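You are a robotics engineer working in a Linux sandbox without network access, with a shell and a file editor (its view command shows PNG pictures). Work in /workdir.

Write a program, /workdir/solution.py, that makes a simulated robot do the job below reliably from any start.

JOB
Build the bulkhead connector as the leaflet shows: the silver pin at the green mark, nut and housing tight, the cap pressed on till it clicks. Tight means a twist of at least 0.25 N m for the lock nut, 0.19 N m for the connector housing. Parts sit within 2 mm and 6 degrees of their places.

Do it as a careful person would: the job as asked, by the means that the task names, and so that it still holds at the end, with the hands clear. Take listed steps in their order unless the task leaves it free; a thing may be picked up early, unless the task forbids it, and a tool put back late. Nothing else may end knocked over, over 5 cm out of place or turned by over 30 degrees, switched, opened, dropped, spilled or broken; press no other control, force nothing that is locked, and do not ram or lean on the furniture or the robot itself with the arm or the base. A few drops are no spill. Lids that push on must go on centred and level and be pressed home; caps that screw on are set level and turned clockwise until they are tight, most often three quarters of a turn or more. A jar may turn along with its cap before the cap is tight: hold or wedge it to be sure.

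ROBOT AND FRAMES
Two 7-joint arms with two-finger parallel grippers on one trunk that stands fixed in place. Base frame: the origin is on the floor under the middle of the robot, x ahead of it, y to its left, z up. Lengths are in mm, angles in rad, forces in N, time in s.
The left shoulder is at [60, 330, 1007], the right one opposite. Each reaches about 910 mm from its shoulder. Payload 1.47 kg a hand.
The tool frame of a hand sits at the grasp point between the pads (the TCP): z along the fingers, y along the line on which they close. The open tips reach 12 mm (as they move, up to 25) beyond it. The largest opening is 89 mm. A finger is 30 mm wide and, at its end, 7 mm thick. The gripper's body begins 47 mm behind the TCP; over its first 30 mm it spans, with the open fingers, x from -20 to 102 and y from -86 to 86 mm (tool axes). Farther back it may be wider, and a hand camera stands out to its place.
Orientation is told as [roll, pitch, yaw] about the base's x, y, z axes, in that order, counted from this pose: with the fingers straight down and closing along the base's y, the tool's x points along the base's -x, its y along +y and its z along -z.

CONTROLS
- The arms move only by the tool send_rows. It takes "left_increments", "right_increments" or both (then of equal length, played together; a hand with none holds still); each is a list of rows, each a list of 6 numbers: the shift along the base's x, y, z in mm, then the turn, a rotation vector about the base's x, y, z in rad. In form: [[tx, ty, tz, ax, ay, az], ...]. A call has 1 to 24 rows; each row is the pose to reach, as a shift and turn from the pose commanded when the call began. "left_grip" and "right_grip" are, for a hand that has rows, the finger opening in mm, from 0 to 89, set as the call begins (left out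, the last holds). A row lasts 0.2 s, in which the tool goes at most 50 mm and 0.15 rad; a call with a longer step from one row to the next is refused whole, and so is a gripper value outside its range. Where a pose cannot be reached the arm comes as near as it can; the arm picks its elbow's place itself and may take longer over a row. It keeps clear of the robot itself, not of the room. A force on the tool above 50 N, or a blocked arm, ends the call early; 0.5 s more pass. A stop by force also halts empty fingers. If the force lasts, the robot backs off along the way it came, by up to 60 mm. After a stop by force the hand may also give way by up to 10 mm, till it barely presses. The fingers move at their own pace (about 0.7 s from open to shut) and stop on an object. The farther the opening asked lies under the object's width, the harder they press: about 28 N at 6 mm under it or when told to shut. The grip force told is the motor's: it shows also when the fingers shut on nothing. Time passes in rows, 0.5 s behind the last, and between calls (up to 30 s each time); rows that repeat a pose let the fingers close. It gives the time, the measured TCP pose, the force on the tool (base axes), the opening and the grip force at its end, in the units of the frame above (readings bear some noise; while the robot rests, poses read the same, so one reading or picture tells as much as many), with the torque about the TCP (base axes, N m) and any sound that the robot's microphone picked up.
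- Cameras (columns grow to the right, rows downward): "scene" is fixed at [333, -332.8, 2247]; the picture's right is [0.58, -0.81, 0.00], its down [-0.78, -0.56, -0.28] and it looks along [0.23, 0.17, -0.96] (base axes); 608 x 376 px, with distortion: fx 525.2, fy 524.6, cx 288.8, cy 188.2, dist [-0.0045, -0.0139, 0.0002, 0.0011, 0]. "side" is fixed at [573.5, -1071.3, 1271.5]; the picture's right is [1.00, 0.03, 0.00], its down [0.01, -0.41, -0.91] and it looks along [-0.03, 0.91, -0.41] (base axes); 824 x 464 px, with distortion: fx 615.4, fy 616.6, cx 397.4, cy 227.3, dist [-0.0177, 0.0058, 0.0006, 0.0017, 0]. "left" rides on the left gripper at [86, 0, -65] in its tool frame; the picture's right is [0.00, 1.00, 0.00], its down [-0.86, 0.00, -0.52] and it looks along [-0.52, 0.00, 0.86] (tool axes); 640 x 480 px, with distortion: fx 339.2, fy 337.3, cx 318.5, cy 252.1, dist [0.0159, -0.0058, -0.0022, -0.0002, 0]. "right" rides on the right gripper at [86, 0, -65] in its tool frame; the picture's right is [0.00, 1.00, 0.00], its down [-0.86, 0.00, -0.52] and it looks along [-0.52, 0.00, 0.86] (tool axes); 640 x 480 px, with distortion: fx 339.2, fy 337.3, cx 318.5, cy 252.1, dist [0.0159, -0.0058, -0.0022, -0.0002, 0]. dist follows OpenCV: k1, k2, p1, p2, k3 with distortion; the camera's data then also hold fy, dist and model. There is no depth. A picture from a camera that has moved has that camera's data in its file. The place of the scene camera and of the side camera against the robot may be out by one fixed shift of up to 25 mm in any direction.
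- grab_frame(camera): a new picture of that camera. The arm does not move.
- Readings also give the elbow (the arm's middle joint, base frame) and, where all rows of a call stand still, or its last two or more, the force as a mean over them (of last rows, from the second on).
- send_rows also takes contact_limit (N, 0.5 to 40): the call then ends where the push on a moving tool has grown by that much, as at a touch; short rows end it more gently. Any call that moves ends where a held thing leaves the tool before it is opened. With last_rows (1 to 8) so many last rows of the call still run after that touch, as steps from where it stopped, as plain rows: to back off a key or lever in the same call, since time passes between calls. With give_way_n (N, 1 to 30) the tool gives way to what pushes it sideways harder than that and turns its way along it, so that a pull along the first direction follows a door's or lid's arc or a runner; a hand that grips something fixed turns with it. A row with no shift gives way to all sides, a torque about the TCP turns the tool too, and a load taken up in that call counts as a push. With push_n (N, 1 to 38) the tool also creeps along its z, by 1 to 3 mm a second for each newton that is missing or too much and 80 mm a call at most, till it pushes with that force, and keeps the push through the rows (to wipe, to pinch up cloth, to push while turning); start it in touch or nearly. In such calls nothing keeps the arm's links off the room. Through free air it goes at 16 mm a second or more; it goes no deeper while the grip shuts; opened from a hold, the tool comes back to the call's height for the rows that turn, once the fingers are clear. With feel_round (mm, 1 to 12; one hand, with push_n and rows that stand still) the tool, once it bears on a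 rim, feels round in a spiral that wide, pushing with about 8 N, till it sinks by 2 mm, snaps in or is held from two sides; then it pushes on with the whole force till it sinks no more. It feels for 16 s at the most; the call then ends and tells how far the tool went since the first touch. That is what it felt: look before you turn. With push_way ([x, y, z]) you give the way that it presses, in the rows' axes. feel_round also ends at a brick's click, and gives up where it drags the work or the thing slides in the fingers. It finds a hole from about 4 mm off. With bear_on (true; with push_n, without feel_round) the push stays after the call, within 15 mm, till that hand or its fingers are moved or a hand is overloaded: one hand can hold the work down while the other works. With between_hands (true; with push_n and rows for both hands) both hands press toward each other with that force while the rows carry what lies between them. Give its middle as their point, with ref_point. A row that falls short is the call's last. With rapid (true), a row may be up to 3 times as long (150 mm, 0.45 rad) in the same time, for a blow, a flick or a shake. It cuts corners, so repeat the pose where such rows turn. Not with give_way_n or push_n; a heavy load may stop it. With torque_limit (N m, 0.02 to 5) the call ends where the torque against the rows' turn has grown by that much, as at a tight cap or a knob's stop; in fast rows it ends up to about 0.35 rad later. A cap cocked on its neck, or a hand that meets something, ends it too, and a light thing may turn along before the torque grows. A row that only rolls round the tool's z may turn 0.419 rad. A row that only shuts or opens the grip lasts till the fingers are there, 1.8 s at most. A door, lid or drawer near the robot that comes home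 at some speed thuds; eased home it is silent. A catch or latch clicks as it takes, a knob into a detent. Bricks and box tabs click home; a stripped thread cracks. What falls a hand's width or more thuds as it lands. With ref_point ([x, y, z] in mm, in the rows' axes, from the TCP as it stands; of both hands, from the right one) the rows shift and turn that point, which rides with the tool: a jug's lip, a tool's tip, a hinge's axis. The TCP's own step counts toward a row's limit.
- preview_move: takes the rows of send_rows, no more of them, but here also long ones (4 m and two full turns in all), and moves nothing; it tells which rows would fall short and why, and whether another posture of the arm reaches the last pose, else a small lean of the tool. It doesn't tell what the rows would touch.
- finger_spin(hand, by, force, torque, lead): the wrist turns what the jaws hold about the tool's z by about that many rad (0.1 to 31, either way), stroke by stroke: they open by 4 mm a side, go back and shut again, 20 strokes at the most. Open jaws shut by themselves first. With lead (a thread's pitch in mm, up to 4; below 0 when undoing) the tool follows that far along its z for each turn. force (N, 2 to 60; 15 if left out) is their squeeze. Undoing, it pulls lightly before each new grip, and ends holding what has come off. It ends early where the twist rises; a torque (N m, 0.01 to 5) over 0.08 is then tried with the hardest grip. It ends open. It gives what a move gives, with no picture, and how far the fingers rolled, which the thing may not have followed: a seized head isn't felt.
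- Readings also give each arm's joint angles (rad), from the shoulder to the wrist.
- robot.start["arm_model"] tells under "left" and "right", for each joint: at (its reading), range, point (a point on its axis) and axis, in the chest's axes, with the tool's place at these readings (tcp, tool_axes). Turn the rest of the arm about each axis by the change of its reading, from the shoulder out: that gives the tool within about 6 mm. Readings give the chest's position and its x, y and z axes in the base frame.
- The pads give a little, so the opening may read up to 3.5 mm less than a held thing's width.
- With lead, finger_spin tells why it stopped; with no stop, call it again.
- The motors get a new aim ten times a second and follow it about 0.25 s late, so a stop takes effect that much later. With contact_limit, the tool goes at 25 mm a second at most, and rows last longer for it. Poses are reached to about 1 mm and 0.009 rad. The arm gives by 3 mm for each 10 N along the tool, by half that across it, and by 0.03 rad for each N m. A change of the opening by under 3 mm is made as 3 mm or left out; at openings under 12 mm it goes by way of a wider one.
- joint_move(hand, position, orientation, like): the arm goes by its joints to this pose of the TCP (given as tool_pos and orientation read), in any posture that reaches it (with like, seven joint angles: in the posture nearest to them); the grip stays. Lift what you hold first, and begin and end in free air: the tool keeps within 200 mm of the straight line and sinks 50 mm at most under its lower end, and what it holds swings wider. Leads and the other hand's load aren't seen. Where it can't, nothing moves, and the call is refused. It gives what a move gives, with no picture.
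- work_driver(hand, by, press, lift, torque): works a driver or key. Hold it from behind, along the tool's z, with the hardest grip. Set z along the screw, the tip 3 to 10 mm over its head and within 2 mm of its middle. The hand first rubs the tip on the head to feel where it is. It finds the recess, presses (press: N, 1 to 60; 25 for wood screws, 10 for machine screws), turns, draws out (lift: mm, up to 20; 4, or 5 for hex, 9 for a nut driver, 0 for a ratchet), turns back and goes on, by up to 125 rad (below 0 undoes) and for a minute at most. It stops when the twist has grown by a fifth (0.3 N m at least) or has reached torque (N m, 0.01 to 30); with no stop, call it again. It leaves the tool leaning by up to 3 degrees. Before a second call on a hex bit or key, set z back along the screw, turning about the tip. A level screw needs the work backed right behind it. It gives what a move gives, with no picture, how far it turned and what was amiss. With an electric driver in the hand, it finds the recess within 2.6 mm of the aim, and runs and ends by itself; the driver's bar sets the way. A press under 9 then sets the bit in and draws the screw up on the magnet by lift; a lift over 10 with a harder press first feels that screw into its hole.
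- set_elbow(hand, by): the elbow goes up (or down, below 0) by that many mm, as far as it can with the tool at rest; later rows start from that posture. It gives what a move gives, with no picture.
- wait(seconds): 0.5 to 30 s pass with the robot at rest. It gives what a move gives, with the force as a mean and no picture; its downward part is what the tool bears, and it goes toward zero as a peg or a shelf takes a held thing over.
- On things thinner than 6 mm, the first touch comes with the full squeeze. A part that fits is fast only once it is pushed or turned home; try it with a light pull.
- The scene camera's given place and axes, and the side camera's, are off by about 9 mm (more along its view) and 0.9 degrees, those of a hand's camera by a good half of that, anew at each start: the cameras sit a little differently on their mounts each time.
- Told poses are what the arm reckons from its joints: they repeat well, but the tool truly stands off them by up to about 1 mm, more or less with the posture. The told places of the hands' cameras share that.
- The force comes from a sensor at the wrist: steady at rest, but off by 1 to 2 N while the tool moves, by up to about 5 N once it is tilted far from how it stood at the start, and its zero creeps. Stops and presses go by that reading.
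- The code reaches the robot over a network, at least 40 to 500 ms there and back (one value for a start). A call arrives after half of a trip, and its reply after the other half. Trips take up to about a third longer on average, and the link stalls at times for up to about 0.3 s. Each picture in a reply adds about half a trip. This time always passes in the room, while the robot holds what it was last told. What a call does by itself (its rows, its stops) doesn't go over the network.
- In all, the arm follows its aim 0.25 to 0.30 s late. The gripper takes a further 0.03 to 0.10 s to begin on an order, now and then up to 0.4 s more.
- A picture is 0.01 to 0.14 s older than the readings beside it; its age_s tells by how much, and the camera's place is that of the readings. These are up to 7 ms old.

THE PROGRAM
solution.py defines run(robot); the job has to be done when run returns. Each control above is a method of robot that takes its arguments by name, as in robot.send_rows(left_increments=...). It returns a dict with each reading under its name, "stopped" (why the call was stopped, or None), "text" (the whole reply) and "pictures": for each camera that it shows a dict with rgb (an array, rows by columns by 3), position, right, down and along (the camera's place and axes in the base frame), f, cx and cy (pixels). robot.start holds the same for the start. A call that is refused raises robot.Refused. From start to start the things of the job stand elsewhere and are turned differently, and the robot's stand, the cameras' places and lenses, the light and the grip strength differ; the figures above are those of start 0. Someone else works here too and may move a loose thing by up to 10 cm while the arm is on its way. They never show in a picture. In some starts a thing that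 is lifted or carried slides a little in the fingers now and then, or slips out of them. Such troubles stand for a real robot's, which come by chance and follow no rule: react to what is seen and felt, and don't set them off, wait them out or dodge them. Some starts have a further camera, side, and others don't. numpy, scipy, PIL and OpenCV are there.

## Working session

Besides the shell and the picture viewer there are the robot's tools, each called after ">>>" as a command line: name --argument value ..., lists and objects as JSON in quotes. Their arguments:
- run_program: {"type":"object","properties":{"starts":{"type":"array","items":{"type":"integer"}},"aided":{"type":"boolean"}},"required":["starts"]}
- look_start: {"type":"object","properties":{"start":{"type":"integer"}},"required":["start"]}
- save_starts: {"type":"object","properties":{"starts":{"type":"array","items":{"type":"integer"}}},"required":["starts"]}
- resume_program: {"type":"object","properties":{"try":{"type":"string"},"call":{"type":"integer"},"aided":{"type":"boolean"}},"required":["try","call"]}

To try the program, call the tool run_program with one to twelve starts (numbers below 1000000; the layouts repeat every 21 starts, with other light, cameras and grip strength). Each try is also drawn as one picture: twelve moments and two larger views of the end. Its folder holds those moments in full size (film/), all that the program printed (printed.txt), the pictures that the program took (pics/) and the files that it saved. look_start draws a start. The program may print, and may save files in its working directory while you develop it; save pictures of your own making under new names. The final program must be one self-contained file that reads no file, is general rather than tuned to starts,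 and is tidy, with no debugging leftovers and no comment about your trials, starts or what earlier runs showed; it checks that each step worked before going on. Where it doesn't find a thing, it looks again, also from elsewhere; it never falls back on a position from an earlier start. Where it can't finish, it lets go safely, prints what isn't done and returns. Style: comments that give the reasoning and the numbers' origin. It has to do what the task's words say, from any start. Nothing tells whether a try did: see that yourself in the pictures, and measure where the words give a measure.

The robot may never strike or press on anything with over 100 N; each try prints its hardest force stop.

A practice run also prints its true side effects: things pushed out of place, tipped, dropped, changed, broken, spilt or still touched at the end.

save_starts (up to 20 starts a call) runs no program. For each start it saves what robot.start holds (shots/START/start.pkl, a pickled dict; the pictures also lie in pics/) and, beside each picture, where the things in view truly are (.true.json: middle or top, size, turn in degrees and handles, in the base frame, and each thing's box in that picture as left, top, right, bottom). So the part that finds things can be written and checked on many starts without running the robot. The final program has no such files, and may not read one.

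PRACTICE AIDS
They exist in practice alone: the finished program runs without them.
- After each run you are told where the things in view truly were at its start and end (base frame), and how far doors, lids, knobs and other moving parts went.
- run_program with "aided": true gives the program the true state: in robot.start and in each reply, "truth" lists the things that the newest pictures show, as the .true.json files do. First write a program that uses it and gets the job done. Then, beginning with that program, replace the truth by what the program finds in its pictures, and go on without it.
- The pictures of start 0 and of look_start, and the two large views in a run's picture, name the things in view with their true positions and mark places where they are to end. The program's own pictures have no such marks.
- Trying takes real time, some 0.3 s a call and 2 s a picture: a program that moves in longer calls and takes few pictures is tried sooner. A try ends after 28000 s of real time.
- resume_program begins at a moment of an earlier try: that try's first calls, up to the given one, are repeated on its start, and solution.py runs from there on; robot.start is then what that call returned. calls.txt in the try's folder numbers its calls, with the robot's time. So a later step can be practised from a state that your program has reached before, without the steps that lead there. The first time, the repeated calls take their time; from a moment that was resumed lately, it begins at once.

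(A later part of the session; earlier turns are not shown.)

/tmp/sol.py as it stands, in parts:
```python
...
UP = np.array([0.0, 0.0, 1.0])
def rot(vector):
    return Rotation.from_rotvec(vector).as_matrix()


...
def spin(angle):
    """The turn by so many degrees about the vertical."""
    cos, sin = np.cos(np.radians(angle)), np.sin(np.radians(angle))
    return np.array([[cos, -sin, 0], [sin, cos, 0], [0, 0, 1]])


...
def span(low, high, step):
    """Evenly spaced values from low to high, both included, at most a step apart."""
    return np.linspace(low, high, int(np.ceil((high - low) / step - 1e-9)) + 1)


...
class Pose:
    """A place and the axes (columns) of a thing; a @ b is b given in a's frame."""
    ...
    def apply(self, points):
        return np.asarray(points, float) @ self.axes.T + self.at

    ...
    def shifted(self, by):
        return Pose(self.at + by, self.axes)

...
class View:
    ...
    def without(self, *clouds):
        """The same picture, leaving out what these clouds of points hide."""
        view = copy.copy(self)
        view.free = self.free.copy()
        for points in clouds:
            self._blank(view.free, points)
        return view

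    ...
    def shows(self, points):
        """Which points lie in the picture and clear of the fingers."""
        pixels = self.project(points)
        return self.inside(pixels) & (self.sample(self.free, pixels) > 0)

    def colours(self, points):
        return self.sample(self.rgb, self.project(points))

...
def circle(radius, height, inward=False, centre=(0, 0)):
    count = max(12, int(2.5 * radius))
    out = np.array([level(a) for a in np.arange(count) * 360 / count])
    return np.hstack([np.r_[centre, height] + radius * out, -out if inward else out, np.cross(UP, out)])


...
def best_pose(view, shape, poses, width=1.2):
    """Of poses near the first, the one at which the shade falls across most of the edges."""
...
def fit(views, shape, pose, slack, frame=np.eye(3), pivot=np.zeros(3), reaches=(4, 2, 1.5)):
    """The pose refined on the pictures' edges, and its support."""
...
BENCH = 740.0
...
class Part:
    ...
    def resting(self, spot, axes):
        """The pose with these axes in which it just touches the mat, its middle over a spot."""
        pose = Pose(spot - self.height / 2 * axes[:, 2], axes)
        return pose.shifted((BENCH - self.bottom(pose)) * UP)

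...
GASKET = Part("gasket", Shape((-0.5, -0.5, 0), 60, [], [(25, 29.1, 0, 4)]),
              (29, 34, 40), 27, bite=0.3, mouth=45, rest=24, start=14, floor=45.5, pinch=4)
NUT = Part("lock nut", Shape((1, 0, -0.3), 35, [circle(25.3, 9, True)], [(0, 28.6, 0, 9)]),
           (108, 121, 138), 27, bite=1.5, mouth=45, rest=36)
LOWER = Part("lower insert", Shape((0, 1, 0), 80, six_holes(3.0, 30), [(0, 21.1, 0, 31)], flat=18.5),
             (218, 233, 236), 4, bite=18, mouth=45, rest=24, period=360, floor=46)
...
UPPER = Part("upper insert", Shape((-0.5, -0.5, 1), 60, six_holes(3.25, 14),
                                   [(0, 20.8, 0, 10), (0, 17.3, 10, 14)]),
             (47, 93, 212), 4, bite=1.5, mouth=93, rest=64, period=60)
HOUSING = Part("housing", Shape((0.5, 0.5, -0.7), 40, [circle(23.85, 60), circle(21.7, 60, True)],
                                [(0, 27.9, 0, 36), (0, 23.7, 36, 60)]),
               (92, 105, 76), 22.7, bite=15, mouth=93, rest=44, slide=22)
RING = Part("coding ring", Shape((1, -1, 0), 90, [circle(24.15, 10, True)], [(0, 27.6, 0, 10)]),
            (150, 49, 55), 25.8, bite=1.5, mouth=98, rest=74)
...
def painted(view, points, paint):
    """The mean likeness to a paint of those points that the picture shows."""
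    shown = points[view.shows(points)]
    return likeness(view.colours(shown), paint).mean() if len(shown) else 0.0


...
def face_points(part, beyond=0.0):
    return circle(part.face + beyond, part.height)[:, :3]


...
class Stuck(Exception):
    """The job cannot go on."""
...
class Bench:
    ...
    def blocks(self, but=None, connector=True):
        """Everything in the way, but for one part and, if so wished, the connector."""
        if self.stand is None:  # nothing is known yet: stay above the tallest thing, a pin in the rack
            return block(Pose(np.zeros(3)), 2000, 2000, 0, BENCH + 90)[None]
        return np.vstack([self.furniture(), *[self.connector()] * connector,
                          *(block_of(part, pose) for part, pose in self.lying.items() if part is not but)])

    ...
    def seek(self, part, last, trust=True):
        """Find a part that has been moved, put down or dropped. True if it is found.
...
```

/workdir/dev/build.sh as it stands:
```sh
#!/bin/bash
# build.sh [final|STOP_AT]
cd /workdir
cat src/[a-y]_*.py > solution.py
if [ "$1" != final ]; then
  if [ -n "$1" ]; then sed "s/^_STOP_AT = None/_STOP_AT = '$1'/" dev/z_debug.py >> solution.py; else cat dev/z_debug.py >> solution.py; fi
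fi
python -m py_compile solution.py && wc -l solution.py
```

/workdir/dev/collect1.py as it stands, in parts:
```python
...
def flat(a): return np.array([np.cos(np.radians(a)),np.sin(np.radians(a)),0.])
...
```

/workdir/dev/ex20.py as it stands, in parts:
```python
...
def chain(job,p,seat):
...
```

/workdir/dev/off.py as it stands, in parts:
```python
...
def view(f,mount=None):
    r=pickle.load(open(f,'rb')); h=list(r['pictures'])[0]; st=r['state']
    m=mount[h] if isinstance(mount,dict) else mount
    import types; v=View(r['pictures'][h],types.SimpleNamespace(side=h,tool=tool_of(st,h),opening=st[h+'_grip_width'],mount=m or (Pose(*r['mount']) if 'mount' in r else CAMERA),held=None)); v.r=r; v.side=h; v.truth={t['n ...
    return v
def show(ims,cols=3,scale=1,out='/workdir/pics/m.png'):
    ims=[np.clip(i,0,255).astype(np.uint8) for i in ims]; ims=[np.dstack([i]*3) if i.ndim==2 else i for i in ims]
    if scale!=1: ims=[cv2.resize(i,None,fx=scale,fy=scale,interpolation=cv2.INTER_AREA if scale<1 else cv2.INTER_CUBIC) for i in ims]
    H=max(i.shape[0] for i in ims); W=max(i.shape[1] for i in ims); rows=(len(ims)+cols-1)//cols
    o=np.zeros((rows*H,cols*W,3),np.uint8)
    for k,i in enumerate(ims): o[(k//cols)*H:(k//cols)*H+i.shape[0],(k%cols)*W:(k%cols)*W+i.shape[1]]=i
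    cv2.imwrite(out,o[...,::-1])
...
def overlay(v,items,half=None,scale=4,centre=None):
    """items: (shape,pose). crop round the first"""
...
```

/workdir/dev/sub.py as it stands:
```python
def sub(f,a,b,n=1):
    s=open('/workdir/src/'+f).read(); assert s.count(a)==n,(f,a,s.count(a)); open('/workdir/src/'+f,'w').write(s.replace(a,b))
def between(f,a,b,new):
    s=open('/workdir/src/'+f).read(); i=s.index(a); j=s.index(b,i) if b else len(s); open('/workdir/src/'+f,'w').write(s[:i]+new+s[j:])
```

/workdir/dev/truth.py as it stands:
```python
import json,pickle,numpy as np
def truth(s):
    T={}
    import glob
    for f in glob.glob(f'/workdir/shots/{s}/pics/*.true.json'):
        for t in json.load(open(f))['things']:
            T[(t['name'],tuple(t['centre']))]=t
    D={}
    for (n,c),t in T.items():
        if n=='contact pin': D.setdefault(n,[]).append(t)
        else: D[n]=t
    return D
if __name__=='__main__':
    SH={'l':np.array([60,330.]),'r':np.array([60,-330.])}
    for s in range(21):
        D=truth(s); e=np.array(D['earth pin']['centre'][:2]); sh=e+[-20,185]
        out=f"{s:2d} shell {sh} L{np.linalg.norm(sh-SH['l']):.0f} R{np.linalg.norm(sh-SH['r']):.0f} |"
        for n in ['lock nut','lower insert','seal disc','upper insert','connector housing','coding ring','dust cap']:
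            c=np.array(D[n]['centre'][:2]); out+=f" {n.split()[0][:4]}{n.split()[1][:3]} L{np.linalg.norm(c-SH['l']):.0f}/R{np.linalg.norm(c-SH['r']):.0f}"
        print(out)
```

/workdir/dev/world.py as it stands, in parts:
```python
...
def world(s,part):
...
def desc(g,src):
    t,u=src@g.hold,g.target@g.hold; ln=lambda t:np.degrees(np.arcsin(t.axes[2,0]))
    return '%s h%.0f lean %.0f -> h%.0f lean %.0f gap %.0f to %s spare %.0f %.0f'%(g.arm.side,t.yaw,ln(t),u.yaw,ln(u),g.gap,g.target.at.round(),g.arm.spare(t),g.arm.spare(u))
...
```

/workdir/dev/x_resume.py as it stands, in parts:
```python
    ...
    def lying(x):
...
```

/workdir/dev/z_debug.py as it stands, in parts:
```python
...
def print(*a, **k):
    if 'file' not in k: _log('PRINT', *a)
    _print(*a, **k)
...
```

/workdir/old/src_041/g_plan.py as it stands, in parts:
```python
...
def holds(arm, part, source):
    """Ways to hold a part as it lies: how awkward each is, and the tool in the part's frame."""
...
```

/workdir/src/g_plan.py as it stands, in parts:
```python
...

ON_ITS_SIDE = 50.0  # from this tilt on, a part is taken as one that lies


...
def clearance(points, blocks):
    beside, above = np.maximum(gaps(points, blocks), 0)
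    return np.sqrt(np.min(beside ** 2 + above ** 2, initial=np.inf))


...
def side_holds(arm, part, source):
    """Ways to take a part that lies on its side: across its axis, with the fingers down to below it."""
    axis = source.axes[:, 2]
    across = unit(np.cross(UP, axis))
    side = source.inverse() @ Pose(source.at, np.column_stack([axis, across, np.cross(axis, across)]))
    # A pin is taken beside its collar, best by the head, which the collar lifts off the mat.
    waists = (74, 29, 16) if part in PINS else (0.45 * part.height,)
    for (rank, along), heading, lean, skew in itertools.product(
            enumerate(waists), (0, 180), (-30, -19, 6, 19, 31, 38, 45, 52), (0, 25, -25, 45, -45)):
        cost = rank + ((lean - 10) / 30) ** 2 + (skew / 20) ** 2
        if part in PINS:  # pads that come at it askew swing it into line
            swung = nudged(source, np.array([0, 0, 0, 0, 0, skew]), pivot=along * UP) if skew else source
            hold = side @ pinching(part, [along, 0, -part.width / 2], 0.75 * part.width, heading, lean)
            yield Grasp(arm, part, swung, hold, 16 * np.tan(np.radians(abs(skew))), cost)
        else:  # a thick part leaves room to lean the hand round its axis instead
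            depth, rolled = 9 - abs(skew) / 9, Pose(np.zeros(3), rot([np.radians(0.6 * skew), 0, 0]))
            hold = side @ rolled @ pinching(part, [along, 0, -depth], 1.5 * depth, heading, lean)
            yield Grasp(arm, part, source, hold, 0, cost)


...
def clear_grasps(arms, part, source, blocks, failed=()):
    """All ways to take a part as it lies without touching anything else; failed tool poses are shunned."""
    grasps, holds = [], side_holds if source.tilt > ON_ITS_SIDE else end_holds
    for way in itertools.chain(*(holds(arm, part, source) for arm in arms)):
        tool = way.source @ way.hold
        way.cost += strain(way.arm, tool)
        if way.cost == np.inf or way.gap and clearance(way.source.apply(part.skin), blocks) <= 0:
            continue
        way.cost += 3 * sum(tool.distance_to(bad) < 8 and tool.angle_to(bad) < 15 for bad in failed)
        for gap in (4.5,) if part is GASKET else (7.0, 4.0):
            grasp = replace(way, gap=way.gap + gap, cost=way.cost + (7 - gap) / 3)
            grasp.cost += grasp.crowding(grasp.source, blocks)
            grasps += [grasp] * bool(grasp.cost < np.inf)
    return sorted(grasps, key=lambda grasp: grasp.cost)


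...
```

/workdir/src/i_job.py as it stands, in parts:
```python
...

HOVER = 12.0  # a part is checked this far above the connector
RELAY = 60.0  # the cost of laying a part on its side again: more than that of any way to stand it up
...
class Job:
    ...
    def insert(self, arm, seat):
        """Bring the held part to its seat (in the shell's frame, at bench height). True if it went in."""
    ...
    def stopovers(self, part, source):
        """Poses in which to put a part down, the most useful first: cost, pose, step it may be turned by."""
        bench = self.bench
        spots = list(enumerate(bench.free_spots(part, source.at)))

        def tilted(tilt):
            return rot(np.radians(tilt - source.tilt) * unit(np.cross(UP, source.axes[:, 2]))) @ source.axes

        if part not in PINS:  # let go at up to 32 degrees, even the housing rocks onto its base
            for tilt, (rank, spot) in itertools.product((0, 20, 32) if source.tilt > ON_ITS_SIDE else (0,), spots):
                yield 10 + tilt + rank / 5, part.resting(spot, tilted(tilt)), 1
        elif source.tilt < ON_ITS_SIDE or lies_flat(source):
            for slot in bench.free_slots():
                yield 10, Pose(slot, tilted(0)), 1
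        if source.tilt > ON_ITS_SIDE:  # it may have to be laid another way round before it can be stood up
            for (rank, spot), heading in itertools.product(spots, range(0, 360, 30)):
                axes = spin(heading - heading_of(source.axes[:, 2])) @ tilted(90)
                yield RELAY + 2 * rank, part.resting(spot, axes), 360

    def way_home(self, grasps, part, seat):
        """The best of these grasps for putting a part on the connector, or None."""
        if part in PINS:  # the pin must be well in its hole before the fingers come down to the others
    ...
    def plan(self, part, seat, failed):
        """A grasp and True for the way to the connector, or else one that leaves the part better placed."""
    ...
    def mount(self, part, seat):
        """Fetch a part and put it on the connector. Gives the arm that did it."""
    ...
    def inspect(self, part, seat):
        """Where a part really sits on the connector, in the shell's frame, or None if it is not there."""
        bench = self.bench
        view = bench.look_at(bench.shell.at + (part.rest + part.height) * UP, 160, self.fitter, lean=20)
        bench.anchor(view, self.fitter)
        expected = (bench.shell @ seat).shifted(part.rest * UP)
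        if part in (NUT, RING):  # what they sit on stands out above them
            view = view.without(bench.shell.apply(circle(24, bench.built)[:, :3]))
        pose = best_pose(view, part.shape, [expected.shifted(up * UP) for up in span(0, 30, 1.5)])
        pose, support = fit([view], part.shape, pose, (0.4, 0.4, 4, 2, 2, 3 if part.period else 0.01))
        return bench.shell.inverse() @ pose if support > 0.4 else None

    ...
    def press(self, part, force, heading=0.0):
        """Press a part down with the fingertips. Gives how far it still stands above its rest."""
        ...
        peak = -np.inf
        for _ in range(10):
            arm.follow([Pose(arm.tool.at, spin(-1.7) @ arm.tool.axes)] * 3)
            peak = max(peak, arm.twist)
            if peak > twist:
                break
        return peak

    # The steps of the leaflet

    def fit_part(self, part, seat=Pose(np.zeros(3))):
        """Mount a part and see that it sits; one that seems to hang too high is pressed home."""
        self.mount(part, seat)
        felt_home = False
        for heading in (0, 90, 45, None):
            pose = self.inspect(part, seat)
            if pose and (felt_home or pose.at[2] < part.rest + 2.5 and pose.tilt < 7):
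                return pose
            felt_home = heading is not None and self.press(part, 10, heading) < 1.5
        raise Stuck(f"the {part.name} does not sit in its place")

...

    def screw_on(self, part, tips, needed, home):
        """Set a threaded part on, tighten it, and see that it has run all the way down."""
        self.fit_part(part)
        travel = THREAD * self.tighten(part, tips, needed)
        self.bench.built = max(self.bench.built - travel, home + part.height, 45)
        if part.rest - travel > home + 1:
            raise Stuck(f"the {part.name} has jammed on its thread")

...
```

```bash
cd /workdir; cat dev/off.py dev/world.py; grep -E "^X" runs/049_start13[2-9]/log.txt | grep gasket | cut -c1-150
```

```text
import sys,glob,pickle,os,time
sys.path.insert(0,'/workdir/dev')
def _load():
    src=''.join(open(f).read() for f in sorted(glob.glob('/workdir/src/[a-y]_*.py')))
    open('/tmp/sol.py','w').write(src); exec(compile(src,'/tmp/sol.py','exec'),globals())
_load()
np.set_printoptions(precision=2,suppress=True,linewidth=180)
def tool_of(st,h): return Pose(np.array(st[h+'_tool_pos']),Rotation.from_euler('xyz',st[h+'_orientation']).as_matrix()@np.diag([-1.,1,-1]))
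def view(f,mount=None):
    r=pickle.load(open(f,'rb')); h=list(r['pictures'])[0]; st=r['state']
    m=mount[h] if isinstance(mount,dict) else mount
    import types; v=View(r['pictures'][h],types.SimpleNamespace(side=h,tool=tool_of(st,h),opening=st[h+'_grip_width'],mount=m or (Pose(*r['mount']) if 'mount' in r else CAMERA),held=None)); v.r=r; v.side=h; v.truth={t['name']:t for t in r.get('truth',[])}; v.file=f
    return v
def show(ims,cols=3,scale=1,out='/workdir/pics/m.png'):
    ims=[np.clip(i,0,255).astype(np.uint8) for i in ims]; ims=[np.dstack([i]*3) if i.ndim==2 else i for i in ims]
    if scale!=1: ims=[cv2.resize(i,None,fx=scale,fy=scale,interpolation=cv2.INTER_AREA if scale<1 else cv2.INTER_CUBIC) for i in ims]
    H=max(i.shape[0] for i in ims); W=max(i.shape[1] for i in ims); rows=(len(ims)+cols-1)//cols
    o=np.zeros((rows*H,cols*W,3),np.uint8)
    for k,i in enumerate(ims): o[(k//cols)*H:(k//cols)*H+i.shape[0],(k%cols)*W:(k%cols)*W+i.shape[1]]=i
    cv2.imwrite(out,o[...,::-1])
RUNS={2:'runs/019_start2',**{s:f'runs/020_start{s}' for s in (1,3,4,5,11,19,20)}}
def mounts(s):
    c=pickle.load(open('/workdir/dev/cal0.pkl','rb')); return {h:nudged(CAMERA,c[s,h][:6]) for h in ('left','right')}
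def overlay(v,items,half=None,scale=4,centre=None):
    """items: (shape,pose). crop round the first"""
    sh,p=items[0]; e=sh.edges(p.inverse().apply(v.camera.at)); px=v.project(p.apply(e[:,:3]))
    c=(px.min(0)+px.max(0))/2 if centre is None else centre
    half=half or int((px.max(0)-px.min(0)).max()/2+12)
    sc=scale if scale<20 else scale/(2*half)
    M=np.array([[sc,0,sc*(half-c[0])],[0,sc,sc*(half-c[1])]])
    n=int(round(2*half*sc))
    im=np.clip(cv2.warpAffine(v.rgb*(0.7+0.3*v.free[...,None]).astype(np.float32),M,(n,n),flags=cv2.INTER_CUBIC),0,255).astype(np.uint8)
    for sh,p in items:
        e=seen_edges(v,sh,p)
        for q in v.project(p.apply(e[:,:3])): cv2.circle(im,tuple(np.round((M[:,:2]@q+M[:,2])*8).astype(int)),8,(255,0,255),-1,cv2.LINE_AA,3)
    return im
def label(im,t):
    im=np.ascontiguousarray(np.clip(im,0,255).astype(np.uint8))
    for k,l in enumerate(str(t).split('\n')): cv2.putText(im,l,(3,14+15*k),0,.45,(0,0,0),3); cv2.putText(im,l,(3,14+15*k),0,.45,(255,255,0),1)
    return im
def ortho(v,c,half=80,res=.25,step=10):
    g=np.arange(-half,half+1e-6,res); X,Y=np.meshgrid(-g,-g,indexing='ij')
    im=v.colours(np.stack([c[0]+X,c[1]+Y,np.full_like(X,c[2])],-1)); im=np.clip(im,0,255).astype(np.uint8); ov=im.copy(); n=len(g)
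    for k in np.arange(-(half//step)*step,half+.1,step):
        p=int(round((k+half)/res)); col=(255,0,255) if k==0 else (0,255,255); cv2.line(ov,(p,0),(p,n),col,1); cv2.line(ov,(0,p),(n,p),col,1)
    return cv2.addWeighted(im,.75,ov,.25,0)
"""offline Job in a layout's state just before a part is due"""
import sys; sys.path.insert(0,'/workdir/dev')
from off import *
from truth import truth
NAMES={GASKET:'flange gasket',NUT:'lock nut',LOWER:'lower insert',SEAL:'seal disc',UPPER:'upper insert',HOUSING:'connector housing',RING:'coding ring',CAP:'dust cap'}
ORDER=[GASKET,NUT,LOWER,*PINS,SEAL,UPPER,HOUSING,RING,CAP]
BUILT={GASKET:45,NUT:45,LOWER:45,EARTH:55,SEAL:93,UPPER:93,HOUSING:93,RING:98,CAP:98,**{g:93 for g in GOLD}}
class Rob: start=pickle.load(open('/workdir/shots/0/start.pkl','rb'))
Rob.start.setdefault('text','')
@functools.lru_cache(None)
def T(s): return truth(s)
def world(s,part):
    D=T(s); job=Job(Rob); b=job.bench; e=np.array(D['earth pin']['centre'][:2])
    sh=np.r_[e+[-20,185],BENCH]; b.fixture=b.shell=Pose(sh); b.rack=Pose(sh+[0,-185,0]); b.stand=Pose(sh+[0,170,0]); b.built=BUILT[part]
    pins=[D['earth pin']]+sorted(D['contact pin'],key=lambda t:np.linalg.norm(sh-t['centre']))
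    for p in ORDER[ORDER.index(part):]:
        if p in PINS: b.lying[p]=Pose(np.r_[pins[PINS.index(p)]['centre'][:2],BENCH+4])
        else: t=D[NAMES[p]]; b.lying[p]=Pose(np.r_[t['centre'][:2],BENCH+p.start],spin(t['yaw'] if p.period else 0))
    seat=job.hole((0,5,4,3,1,2)[PINS.index(part)]) if part in PINS else job.core if part.period else Pose(np.zeros(3))
    return job,seat
def desc(g,src):
    t,u=src@g.hold,g.target@g.hold; ln=lambda t:np.degrees(np.arcsin(t.axes[2,0]))
    return '%s h%.0f lean %.0f -> h%.0f lean %.0f gap %.0f to %s spare %.0f %.0f'%(g.arm.side,t.yaw,ln(t),u.yaw,ln(u),g.gap,g.target.at.round(),g.arm.spare(t),g.arm.spare(u))
if __name__=='__main__':
    for s in range(21):
        for p in ORDER:
            job,seat=world(s,p); t0=time.time()
            g,home=job.plan(p,seat,[]); r='NONE' if not g else None if home and g.cost<6 else (home,'%.1f'%g.cost,desc(g,job.bench.lying[p]))
            if r: print(s,p.name,job.bench.lying[p].at,r,'%.1fs'%(time.time()-t0))
runs/049_start132/log.txt:X gasket ok calls 108 view 40 [(array([ 0.6, -0.3, 26. ]), 0, -166.0)]
runs/049_start133/log.txt:X gasket ok calls 76 view 30 [(array([ 0.6,  0.1, 26. ]), 0, -176.0)]
runs/049_start134/log.txt:X gasket ok calls 79 view 30 [(array([ 0.8,  1.7, 26. ]), 0, 167.0)]
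runs/049_start135/log.txt:X gasket ok calls 80 view 29 [(array([ 0.4,  0.3, 26. ]), 0, 142.0)]
runs/049_start136/log.txt:X gasket ok calls 91 view 36 [(array([ 0.9,  0.3, 26. ]), 0, -119.0)]
runs/049_start137/log.txt:X gasket ok calls 99 view 38 [(array([ 0.5,  1. , 26. ]), 0, -178.0)]
runs/049_start138/log.txt:X gasket ok calls 117 view 46 [(array([ 1.6, -0.8, 26. ]), 0, -88.0)]
runs/049_start139/log.txt:X gasket ok calls 93 view 37 [(array([ 1.9, -0.5, 26. ]), 0, 176.0)]
```

```bash
cd /workdir; cat > dev/ex28.py <<'EOF'
import sys; sys.path.insert(0,'/workdir/dev')
from off import *
ims=[]
def go(f,tag):
    v=view(f); shell=Pose(*v.r['bench']['shell']); part=GASKET
    w=v.without(shell.apply(np.vstack([circle(24,z)[:,:3] for z in (30,45)])))
    expected=shell.shifted(part.rest*UP)
    pose = best_pose(w, part.shape, [expected.shifted(up * UP) for up in span(0, 30, 1.5)])
    pose, support = fit([w], part.shape, pose, (0.4, 0.4, 4, 2, 2, 0.01))
    w2=v.without(shell.apply(circle(24,45)[:,:3]))
    pose2 = best_pose(w2, part.shape, [expected.shifted(up * UP) for up in span(0, 30, 1.5)])
    pose2, support2 = fit([w2], part.shape, pose2, (0.4, 0.4, 4, 2, 2, 0.01))
    face=expected.apply(face_points(part)); sh=face[w.shows(face)]
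    print(tag,f[-50:],'%.2f'%support,pose.at-expected.at,'%.1f'%pose.tilt,'| %.2f'%support2,pose2.at-expected.at,'%.1f'%pose2.tilt,'painted %.2f'%painted(w,face,part.paint),np.median(v.colours(sh),axis=0))
    ims.append(overlay(w2,[(part.shape,pose2)],half=90,scale=260))
for s,n in zip(range(132,140),(40,30,30,29,36,38,46,37)):
    go(glob.glob(f'runs/049_start{s}/v{n:03d}*')[0],'with')
for s in range(132,136):
    go(glob.glob(f'runs/049_start{s}/v007*')[0],'without')
show(ims,4)
EOF
python dev/ex28.py
```

```text
with runs/049_start132/v040_gasket_look_at.pkl 0.88 [ 1.18 -0.8   2.24] 0.7 | 0.88 [ 1.18 -0.8   2.24] 0.7 painted 0.07 [19.2  19.83 17.6 ]
with runs/049_start133/v030_gasket_look_at.pkl 0.86 [ 0.88 -0.8   2.78] 0.6 | 0.86 [ 0.88 -0.8   2.78] 0.6 painted 0.32 [17.47 19.57 20.34]
with runs/049_start134/v030_gasket_look_at.pkl 0.93 [0.44 1.07 2.55] 0.5 | 0.93 [0.44 1.07 2.55] 0.5 painted 0.23 [22.89 22.39 21.09]
with runs/049_start135/v029_gasket_look_at.pkl 0.93 [0.38 0.59 2.64] 0.9 | 0.93 [0.38 0.59 2.64] 0.9 painted 0.64 [27.57 31.49 34.07]
with runs/049_start136/v036_gasket_look_at.pkl 0.72 [1.23 0.48 9.35] 2.9 | 0.72 [1.23 0.48 9.35] 2.9 painted 0.14 [14.69 17.05 14.22]
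with runs/049_start137/v038_gasket_look_at.pkl 0.74 [0.71 0.92 7.85] 2.2 | 0.73 [0.71 0.92 7.85] 2.2 painted 0.26 [23.21 24.92 24.05]
with runs/049_start138/v046_gasket_look_at.pkl 0.61 [ 1.01 -0.49  9.03] 2.3 | 0.61 [ 1.01 -0.49  9.03] 2.3 painted 0.05 [12.74 13.99 12.2 ]
with runs/049_start139/v037_gasket_look_at.pkl 0.70 [ 1.5  0.  10.3] 1.9 | 0.70 [ 1.5  0.  10.3] 1.9 painted 0.17 [18.78 20.38 12.28]
without runs/049_start132/v007_survey_look_at.pkl 0.17 [-0.12 -0.36 23.9 ] 2.6 | 0.16 [-0.11 -0.34 23.8 ] 2.5 painted 0.00 [77.31 88.11 56.8 ]
without runs/049_start133/v007_survey_look_at.pkl 0.26 [ 0.04  1.05 -1.63] 0.7 | 0.25 [ 0.03  1.05 -1.61] 0.4 painted 0.00 [53.68 61.11 33.32]
without runs/049_start134/v007_survey_look_at.pkl 0.06 [0.13 0.21 2.4 ] 1.7 | 0.19 [-0.07  0.14 10.62] 1.0 painted 0.00 [64.37 70.54 45.49]
without runs/049_start135/v007_survey_look_at.pkl 0.25 [-0.06  0.49  4.11] 0.3 | 0.25 [-0.06  0.49  4.11] 0.3 painted 0.00 [75.23 81.58 50.93]
```

View /workdir/pics/m.png

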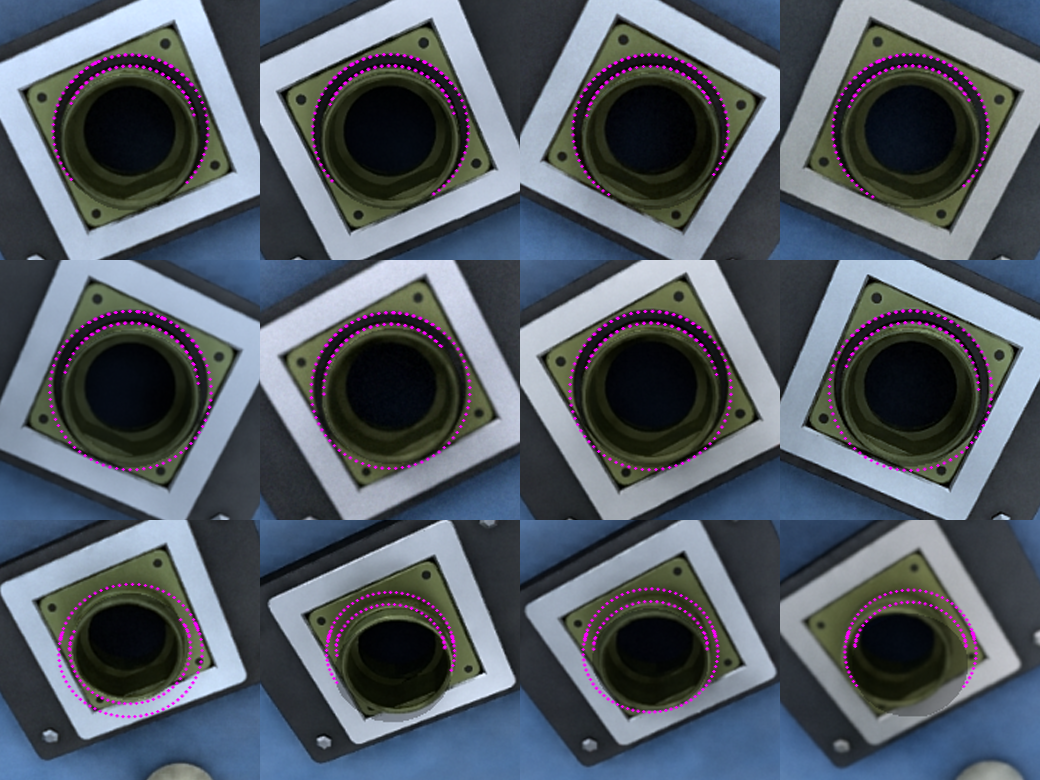

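```bash
cd /workdir; cp -r src old/src_049; python - <<'EOF'
import sys; sys.path.insert(0,'dev')
from sub import *
between('i_job.py','    def fit_part(self','    def screw_on(','''    def fit_part(self, part, seat=CENTRE):
        """Mount a part and see that it sits. One that has fallen off again is fetched once more."""
        for _ in range(2):
            self.mount(part, seat)
            sits = self.bed_gasket() if part is GASKET else self.settle(part, seat)
            if sits:
                return sits
            if not self.bench.seek(part, self.bench.shell.at):
                break
        raise Stuck(f"the {part.name} does not sit in its place")

    def settle(self, part, seat):
        """Where a part sits, or None if it does not; one that seems to hang too high is pressed home."""
        felt_home = False
        for heading in (0, 90, 45, None):
            pose = self.inspect(part, seat)
            if pose and (felt_home or pose.at[2] < part.rest + 2.5 and pose.tilt < 7):
                return pose
            felt_home = heading is not None and self.press(part, 10, heading) < 1.5
        return None

    def bed_gasket(self):
        """It tends to hang on the barrel's thread, so it is pressed down all round. True once it lies flat."""
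        heights = [np.inf]
        for heading in (90, 0, 45, -45, 90, 0):
            heights.append(self.press(GASKET, 10, heading))
            highest = max(heights[-2:])
            if highest < 2:  # fingertips that miss it land 4 mm lower, on the flange
                return highest > -2 or self.inspect(GASKET, CENTRE) is not None
        return False

    # The steps of the leaflet

    def gasket(self):
        self.fit_part(GASKET)

''')
sub('i_job.py','''    # The steps of the leaflet

    def fit_part(''','''    def fit_part(''')
sub('i_job.py','if part in (NUT, RING):','if part in (GASKET, NUT, RING):')
sub('i_job.py','HOVER = 12.0','CENTRE = Pose(np.zeros(3))  # the seat of a part that needs no turning, in the shell\'s frame\nHOVER = 12.0')
sub('g_plan.py','''    grasps, holds = [], side_holds if source.tilt > ON_ITS_SIDE else end_holds
    for way in itertools.chain(*(holds(arm, part, source) for arm in arms)):
''','''    grasps, holds = [], side_holds if source.tilt > ON_ITS_SIDE else end_holds
    ways = [way for arm in arms for way in holds(arm, part, source)]
    if source.tilt > 170:  # on its head, it can be taken from any side
        ways = [replace(way, source=source @ Pose(np.zeros(3), spin(turn))) for way in ways
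                for turn in range(0, 360, 20)]
    for way in ways:
''')
EOF
cat > dev/ex29.py <<'EOF'
import sys; sys.path.insert(0,'/workdir/dev')
from world import *
rng=np.random.default_rng(0)
for k in range(14):
    p=(LOWER,UPPER,HOUSING)[k%3] if k>7 else LOWER
    job,seat=world(k,p); b=job.bench
    while True:
        spot=np.array([rng.uniform(560,850),rng.uniform(-400,400),BENCH])
        if clearance(spot[None],b.blocks(but=p))>p.radius+2: break
    b.lying[p]=p.resting(spot,rot(rng.normal(size=3)*.01)@spin(rng.uniform(0,360))@np.diag([1.,-1,-1])); b.fallen.add(p); t0=time.time()
    g,home=job.plan(p,seat,[]); print(p.name,spot,'room %.0f'%clearance(spot[None],b.blocks(but=p)),g and desc(g,g.source),g and '%.1f tilt %.0f'%(g.cost,g.target.tilt),'%.1fs'%(time.time()-t0))
EOF
python dev/ex29.py
```

```text
lower insert [ 744.72 -184.17  740.  ] room 42 None None 0.3s
lower insert [735.92 183.6  740.  ] room 34 None None 0.3s
lower insert [ 808.65 -373.13  740.  ] room 50 right h-75 lean 61 -> h-8 lean -29 gap 7 to [ 596. -375.  761.] spare 3 65 25.2 tilt 90 19.1s
lower insert [ 568.21 -300.57  740.  ] room 78 right h-53 lean -38 -> h102 lean 50 gap 7 to [ 588. -363.  761.] spare 94 18 9.6 tilt 90 13.6s
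lower insert [849.19 384.67 740.  ] room 148 None None 0.2s
lower insert [ 732.35 -129.67  740.  ] room 29 None None 0.3s
lower insert [584.36 266.12 740.  ] room 63 left h41 lean -37 -> h102 lean 50 gap 7 to [588. 262. 761.] spare 63 7 19.8 tilt 90 16.7s
lower insert [ 657.47 -279.78  740.  ] room 42 right h-67 lean -38 -> h102 lean 50 gap 7 to [ 588. -288.  761.] spare 45 37 7.1 tilt 90 3.4s
housing [617.86 353.69 740.  ] room 133 left h70 lean -44 -> h-105 lean 43 gap 7 to [595. 426. 768.] spare 67 20 10.1 tilt 90 18.8s
lower insert [687.71 363.67 740.  ] room 157 left h88 lean -37 -> h-102 lean 50 gap 7 to [588. 363. 761.] spare 63 18 10.4 tilt 90 11.1s
upper insert [779.74  -2.06 740.  ] room 65 None None 0.2s
housing [766.23 345.65 740.  ] room 141 left h-78 lean 60 -> h22 lean -29 gap 7 to [606. 365. 768.] spare 9 100 16.1 tilt 90 26.8s
lower insert [564.26 290.91 740.  ] room 96 left h-25 lean -38 -> h102 lean 50 gap 7 to [588. 287. 761.] spare 43 15 10.0 tilt 90 12.4s
upper insert [818.08 257.9  740.  ] room 146 None None 0.2s
```

```bash
cd /workdir; python - <<'EOF'
import sys; sys.path.insert(0,'dev')
from sub import *
sub('g_plan.py','''ON_ITS_SIDE = 50.0  # from this tilt on, a part is taken as one that lies
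''','''ON_ITS_SIDE, ON_ITS_HEAD = 50.0, 170.0  # from these tilts on, a part is taken to lie so
''')
sub('g_plan.py','''    if source.tilt > 170:  # on its head, it can be taken from any side
        ways = [replace(way, source=source @ Pose(np.zeros(3), spin(turn))) for way in ways
                for turn in range(0, 360, 20)]
''','''    if source.tilt > ON_ITS_HEAD:  # it can be taken from any side
        ways = [replace(way, source=source @ Pose(np.zeros(3), spin(turn))) for way in ways
                for turn in range(0, 360, 30)]
''')
sub('g_plan.py','''    for (rank, along), heading, lean, skew in itertools.product(
            enumerate(waists), (0, 180), (-30, -19, 6, 19, 31, 38, 45, 52), (0, 25, -25, 45, -45)):
''','''    leans = (38, 45, 52, 65, 78) if source.tilt > ON_ITS_HEAD else (-30, -19, 6, 19, 31, 38, 45, 52)
    for (rank, along), heading, lean, skew in itertools.product(
            enumerate(waists), (0, 180), leans, (0, 25, -25, 45, -45)):
''')
sub('i_job.py','''                yield RELAY + 2 * rank, part.resting(spot, axes), 360
''','''                yield RELAY + 2 * rank, part.resting(spot, axes), 360
        if source.tilt > ON_ITS_HEAD:  # only near the robot can the hand lean enough to tip it over
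            yield 2 * RELAY, part.resting(spots[0][1], source.axes), 1
''')
EOF
python dev/ex29.py
```

```text
lower insert [ 744.72 -184.17  740.  ] room 42 None None 0.2s
lower insert [735.92 183.6  740.  ] room 34 left h91 lean -12 -> h-16 lean -11 gap 7 to [580. 175. 771.] spare 48 122 7.3 tilt 179 2.9s
lower insert [ 808.65 -373.13  740.  ] room 50 right h-119 lean -38 -> h-120 lean 52 gap 7 to [ 628. -362.  761.] spare 33 34 8.7 tilt 90 10.7s
lower insert [ 568.21 -300.57  740.  ] room 78 right h-73 lean -38 -> h102 lean 50 gap 7 to [ 588. -363.  761.] spare 145 18 10.1 tilt 90 17.9s
lower insert [849.19 384.67 740.  ] room 148 None None 0.1s
lower insert [ 732.35 -129.67  740.  ] room 29 None None 0.1s
lower insert [584.36 266.12 740.  ] room 63 left h31 lean -37 -> h102 lean 50 gap 7 to [588. 262. 761.] spare 45 7 19.7 tilt 90 20.1s
lower insert [ 657.47 -279.78  740.  ] room 42 right h-77 lean -38 -> h102 lean 50 gap 7 to [ 588. -288.  761.] spare 73 37 7.1 tilt 90 5.4s
housing [617.86 353.69 740.  ] room 133 left h-58 lean -45 -> h-105 lean 43 gap 7 to [595. 426. 768.] spare 46 20 9.9 tilt 90 22.4s
lower insert [687.71 363.67 740.  ] room 157 left h-80 lean -39 -> h-102 lean 50 gap 7 to [588. 363. 761.] spare 56 18 10.3 tilt 90 14.1s
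upper insert [779.74  -2.06 740.  ] room 65 None None 0.1s
housing [766.23 345.65 740.  ] room 141 left h-115 lean -45 -> h120 lean 45 gap 7 to [595. 324. 768.] spare 72 86 7.0 tilt 90 17.9s
lower insert [564.26 290.91 740.  ] room 96 left h14 lean -38 -> h102 lean 50 gap 7 to [588. 287. 761.] spare 41 15 10.1 tilt 90 15.0s
upper insert [818.08 257.9  740.  ] room 146 left h109 lean -26 -> h-8 lean -24 gap 7 to [580. 250. 754.] spare 8 73 23.3 tilt 179 0.4s
```

```bash
cd /workdir; dev/build.sh
```

```text
1881 solution.py
```

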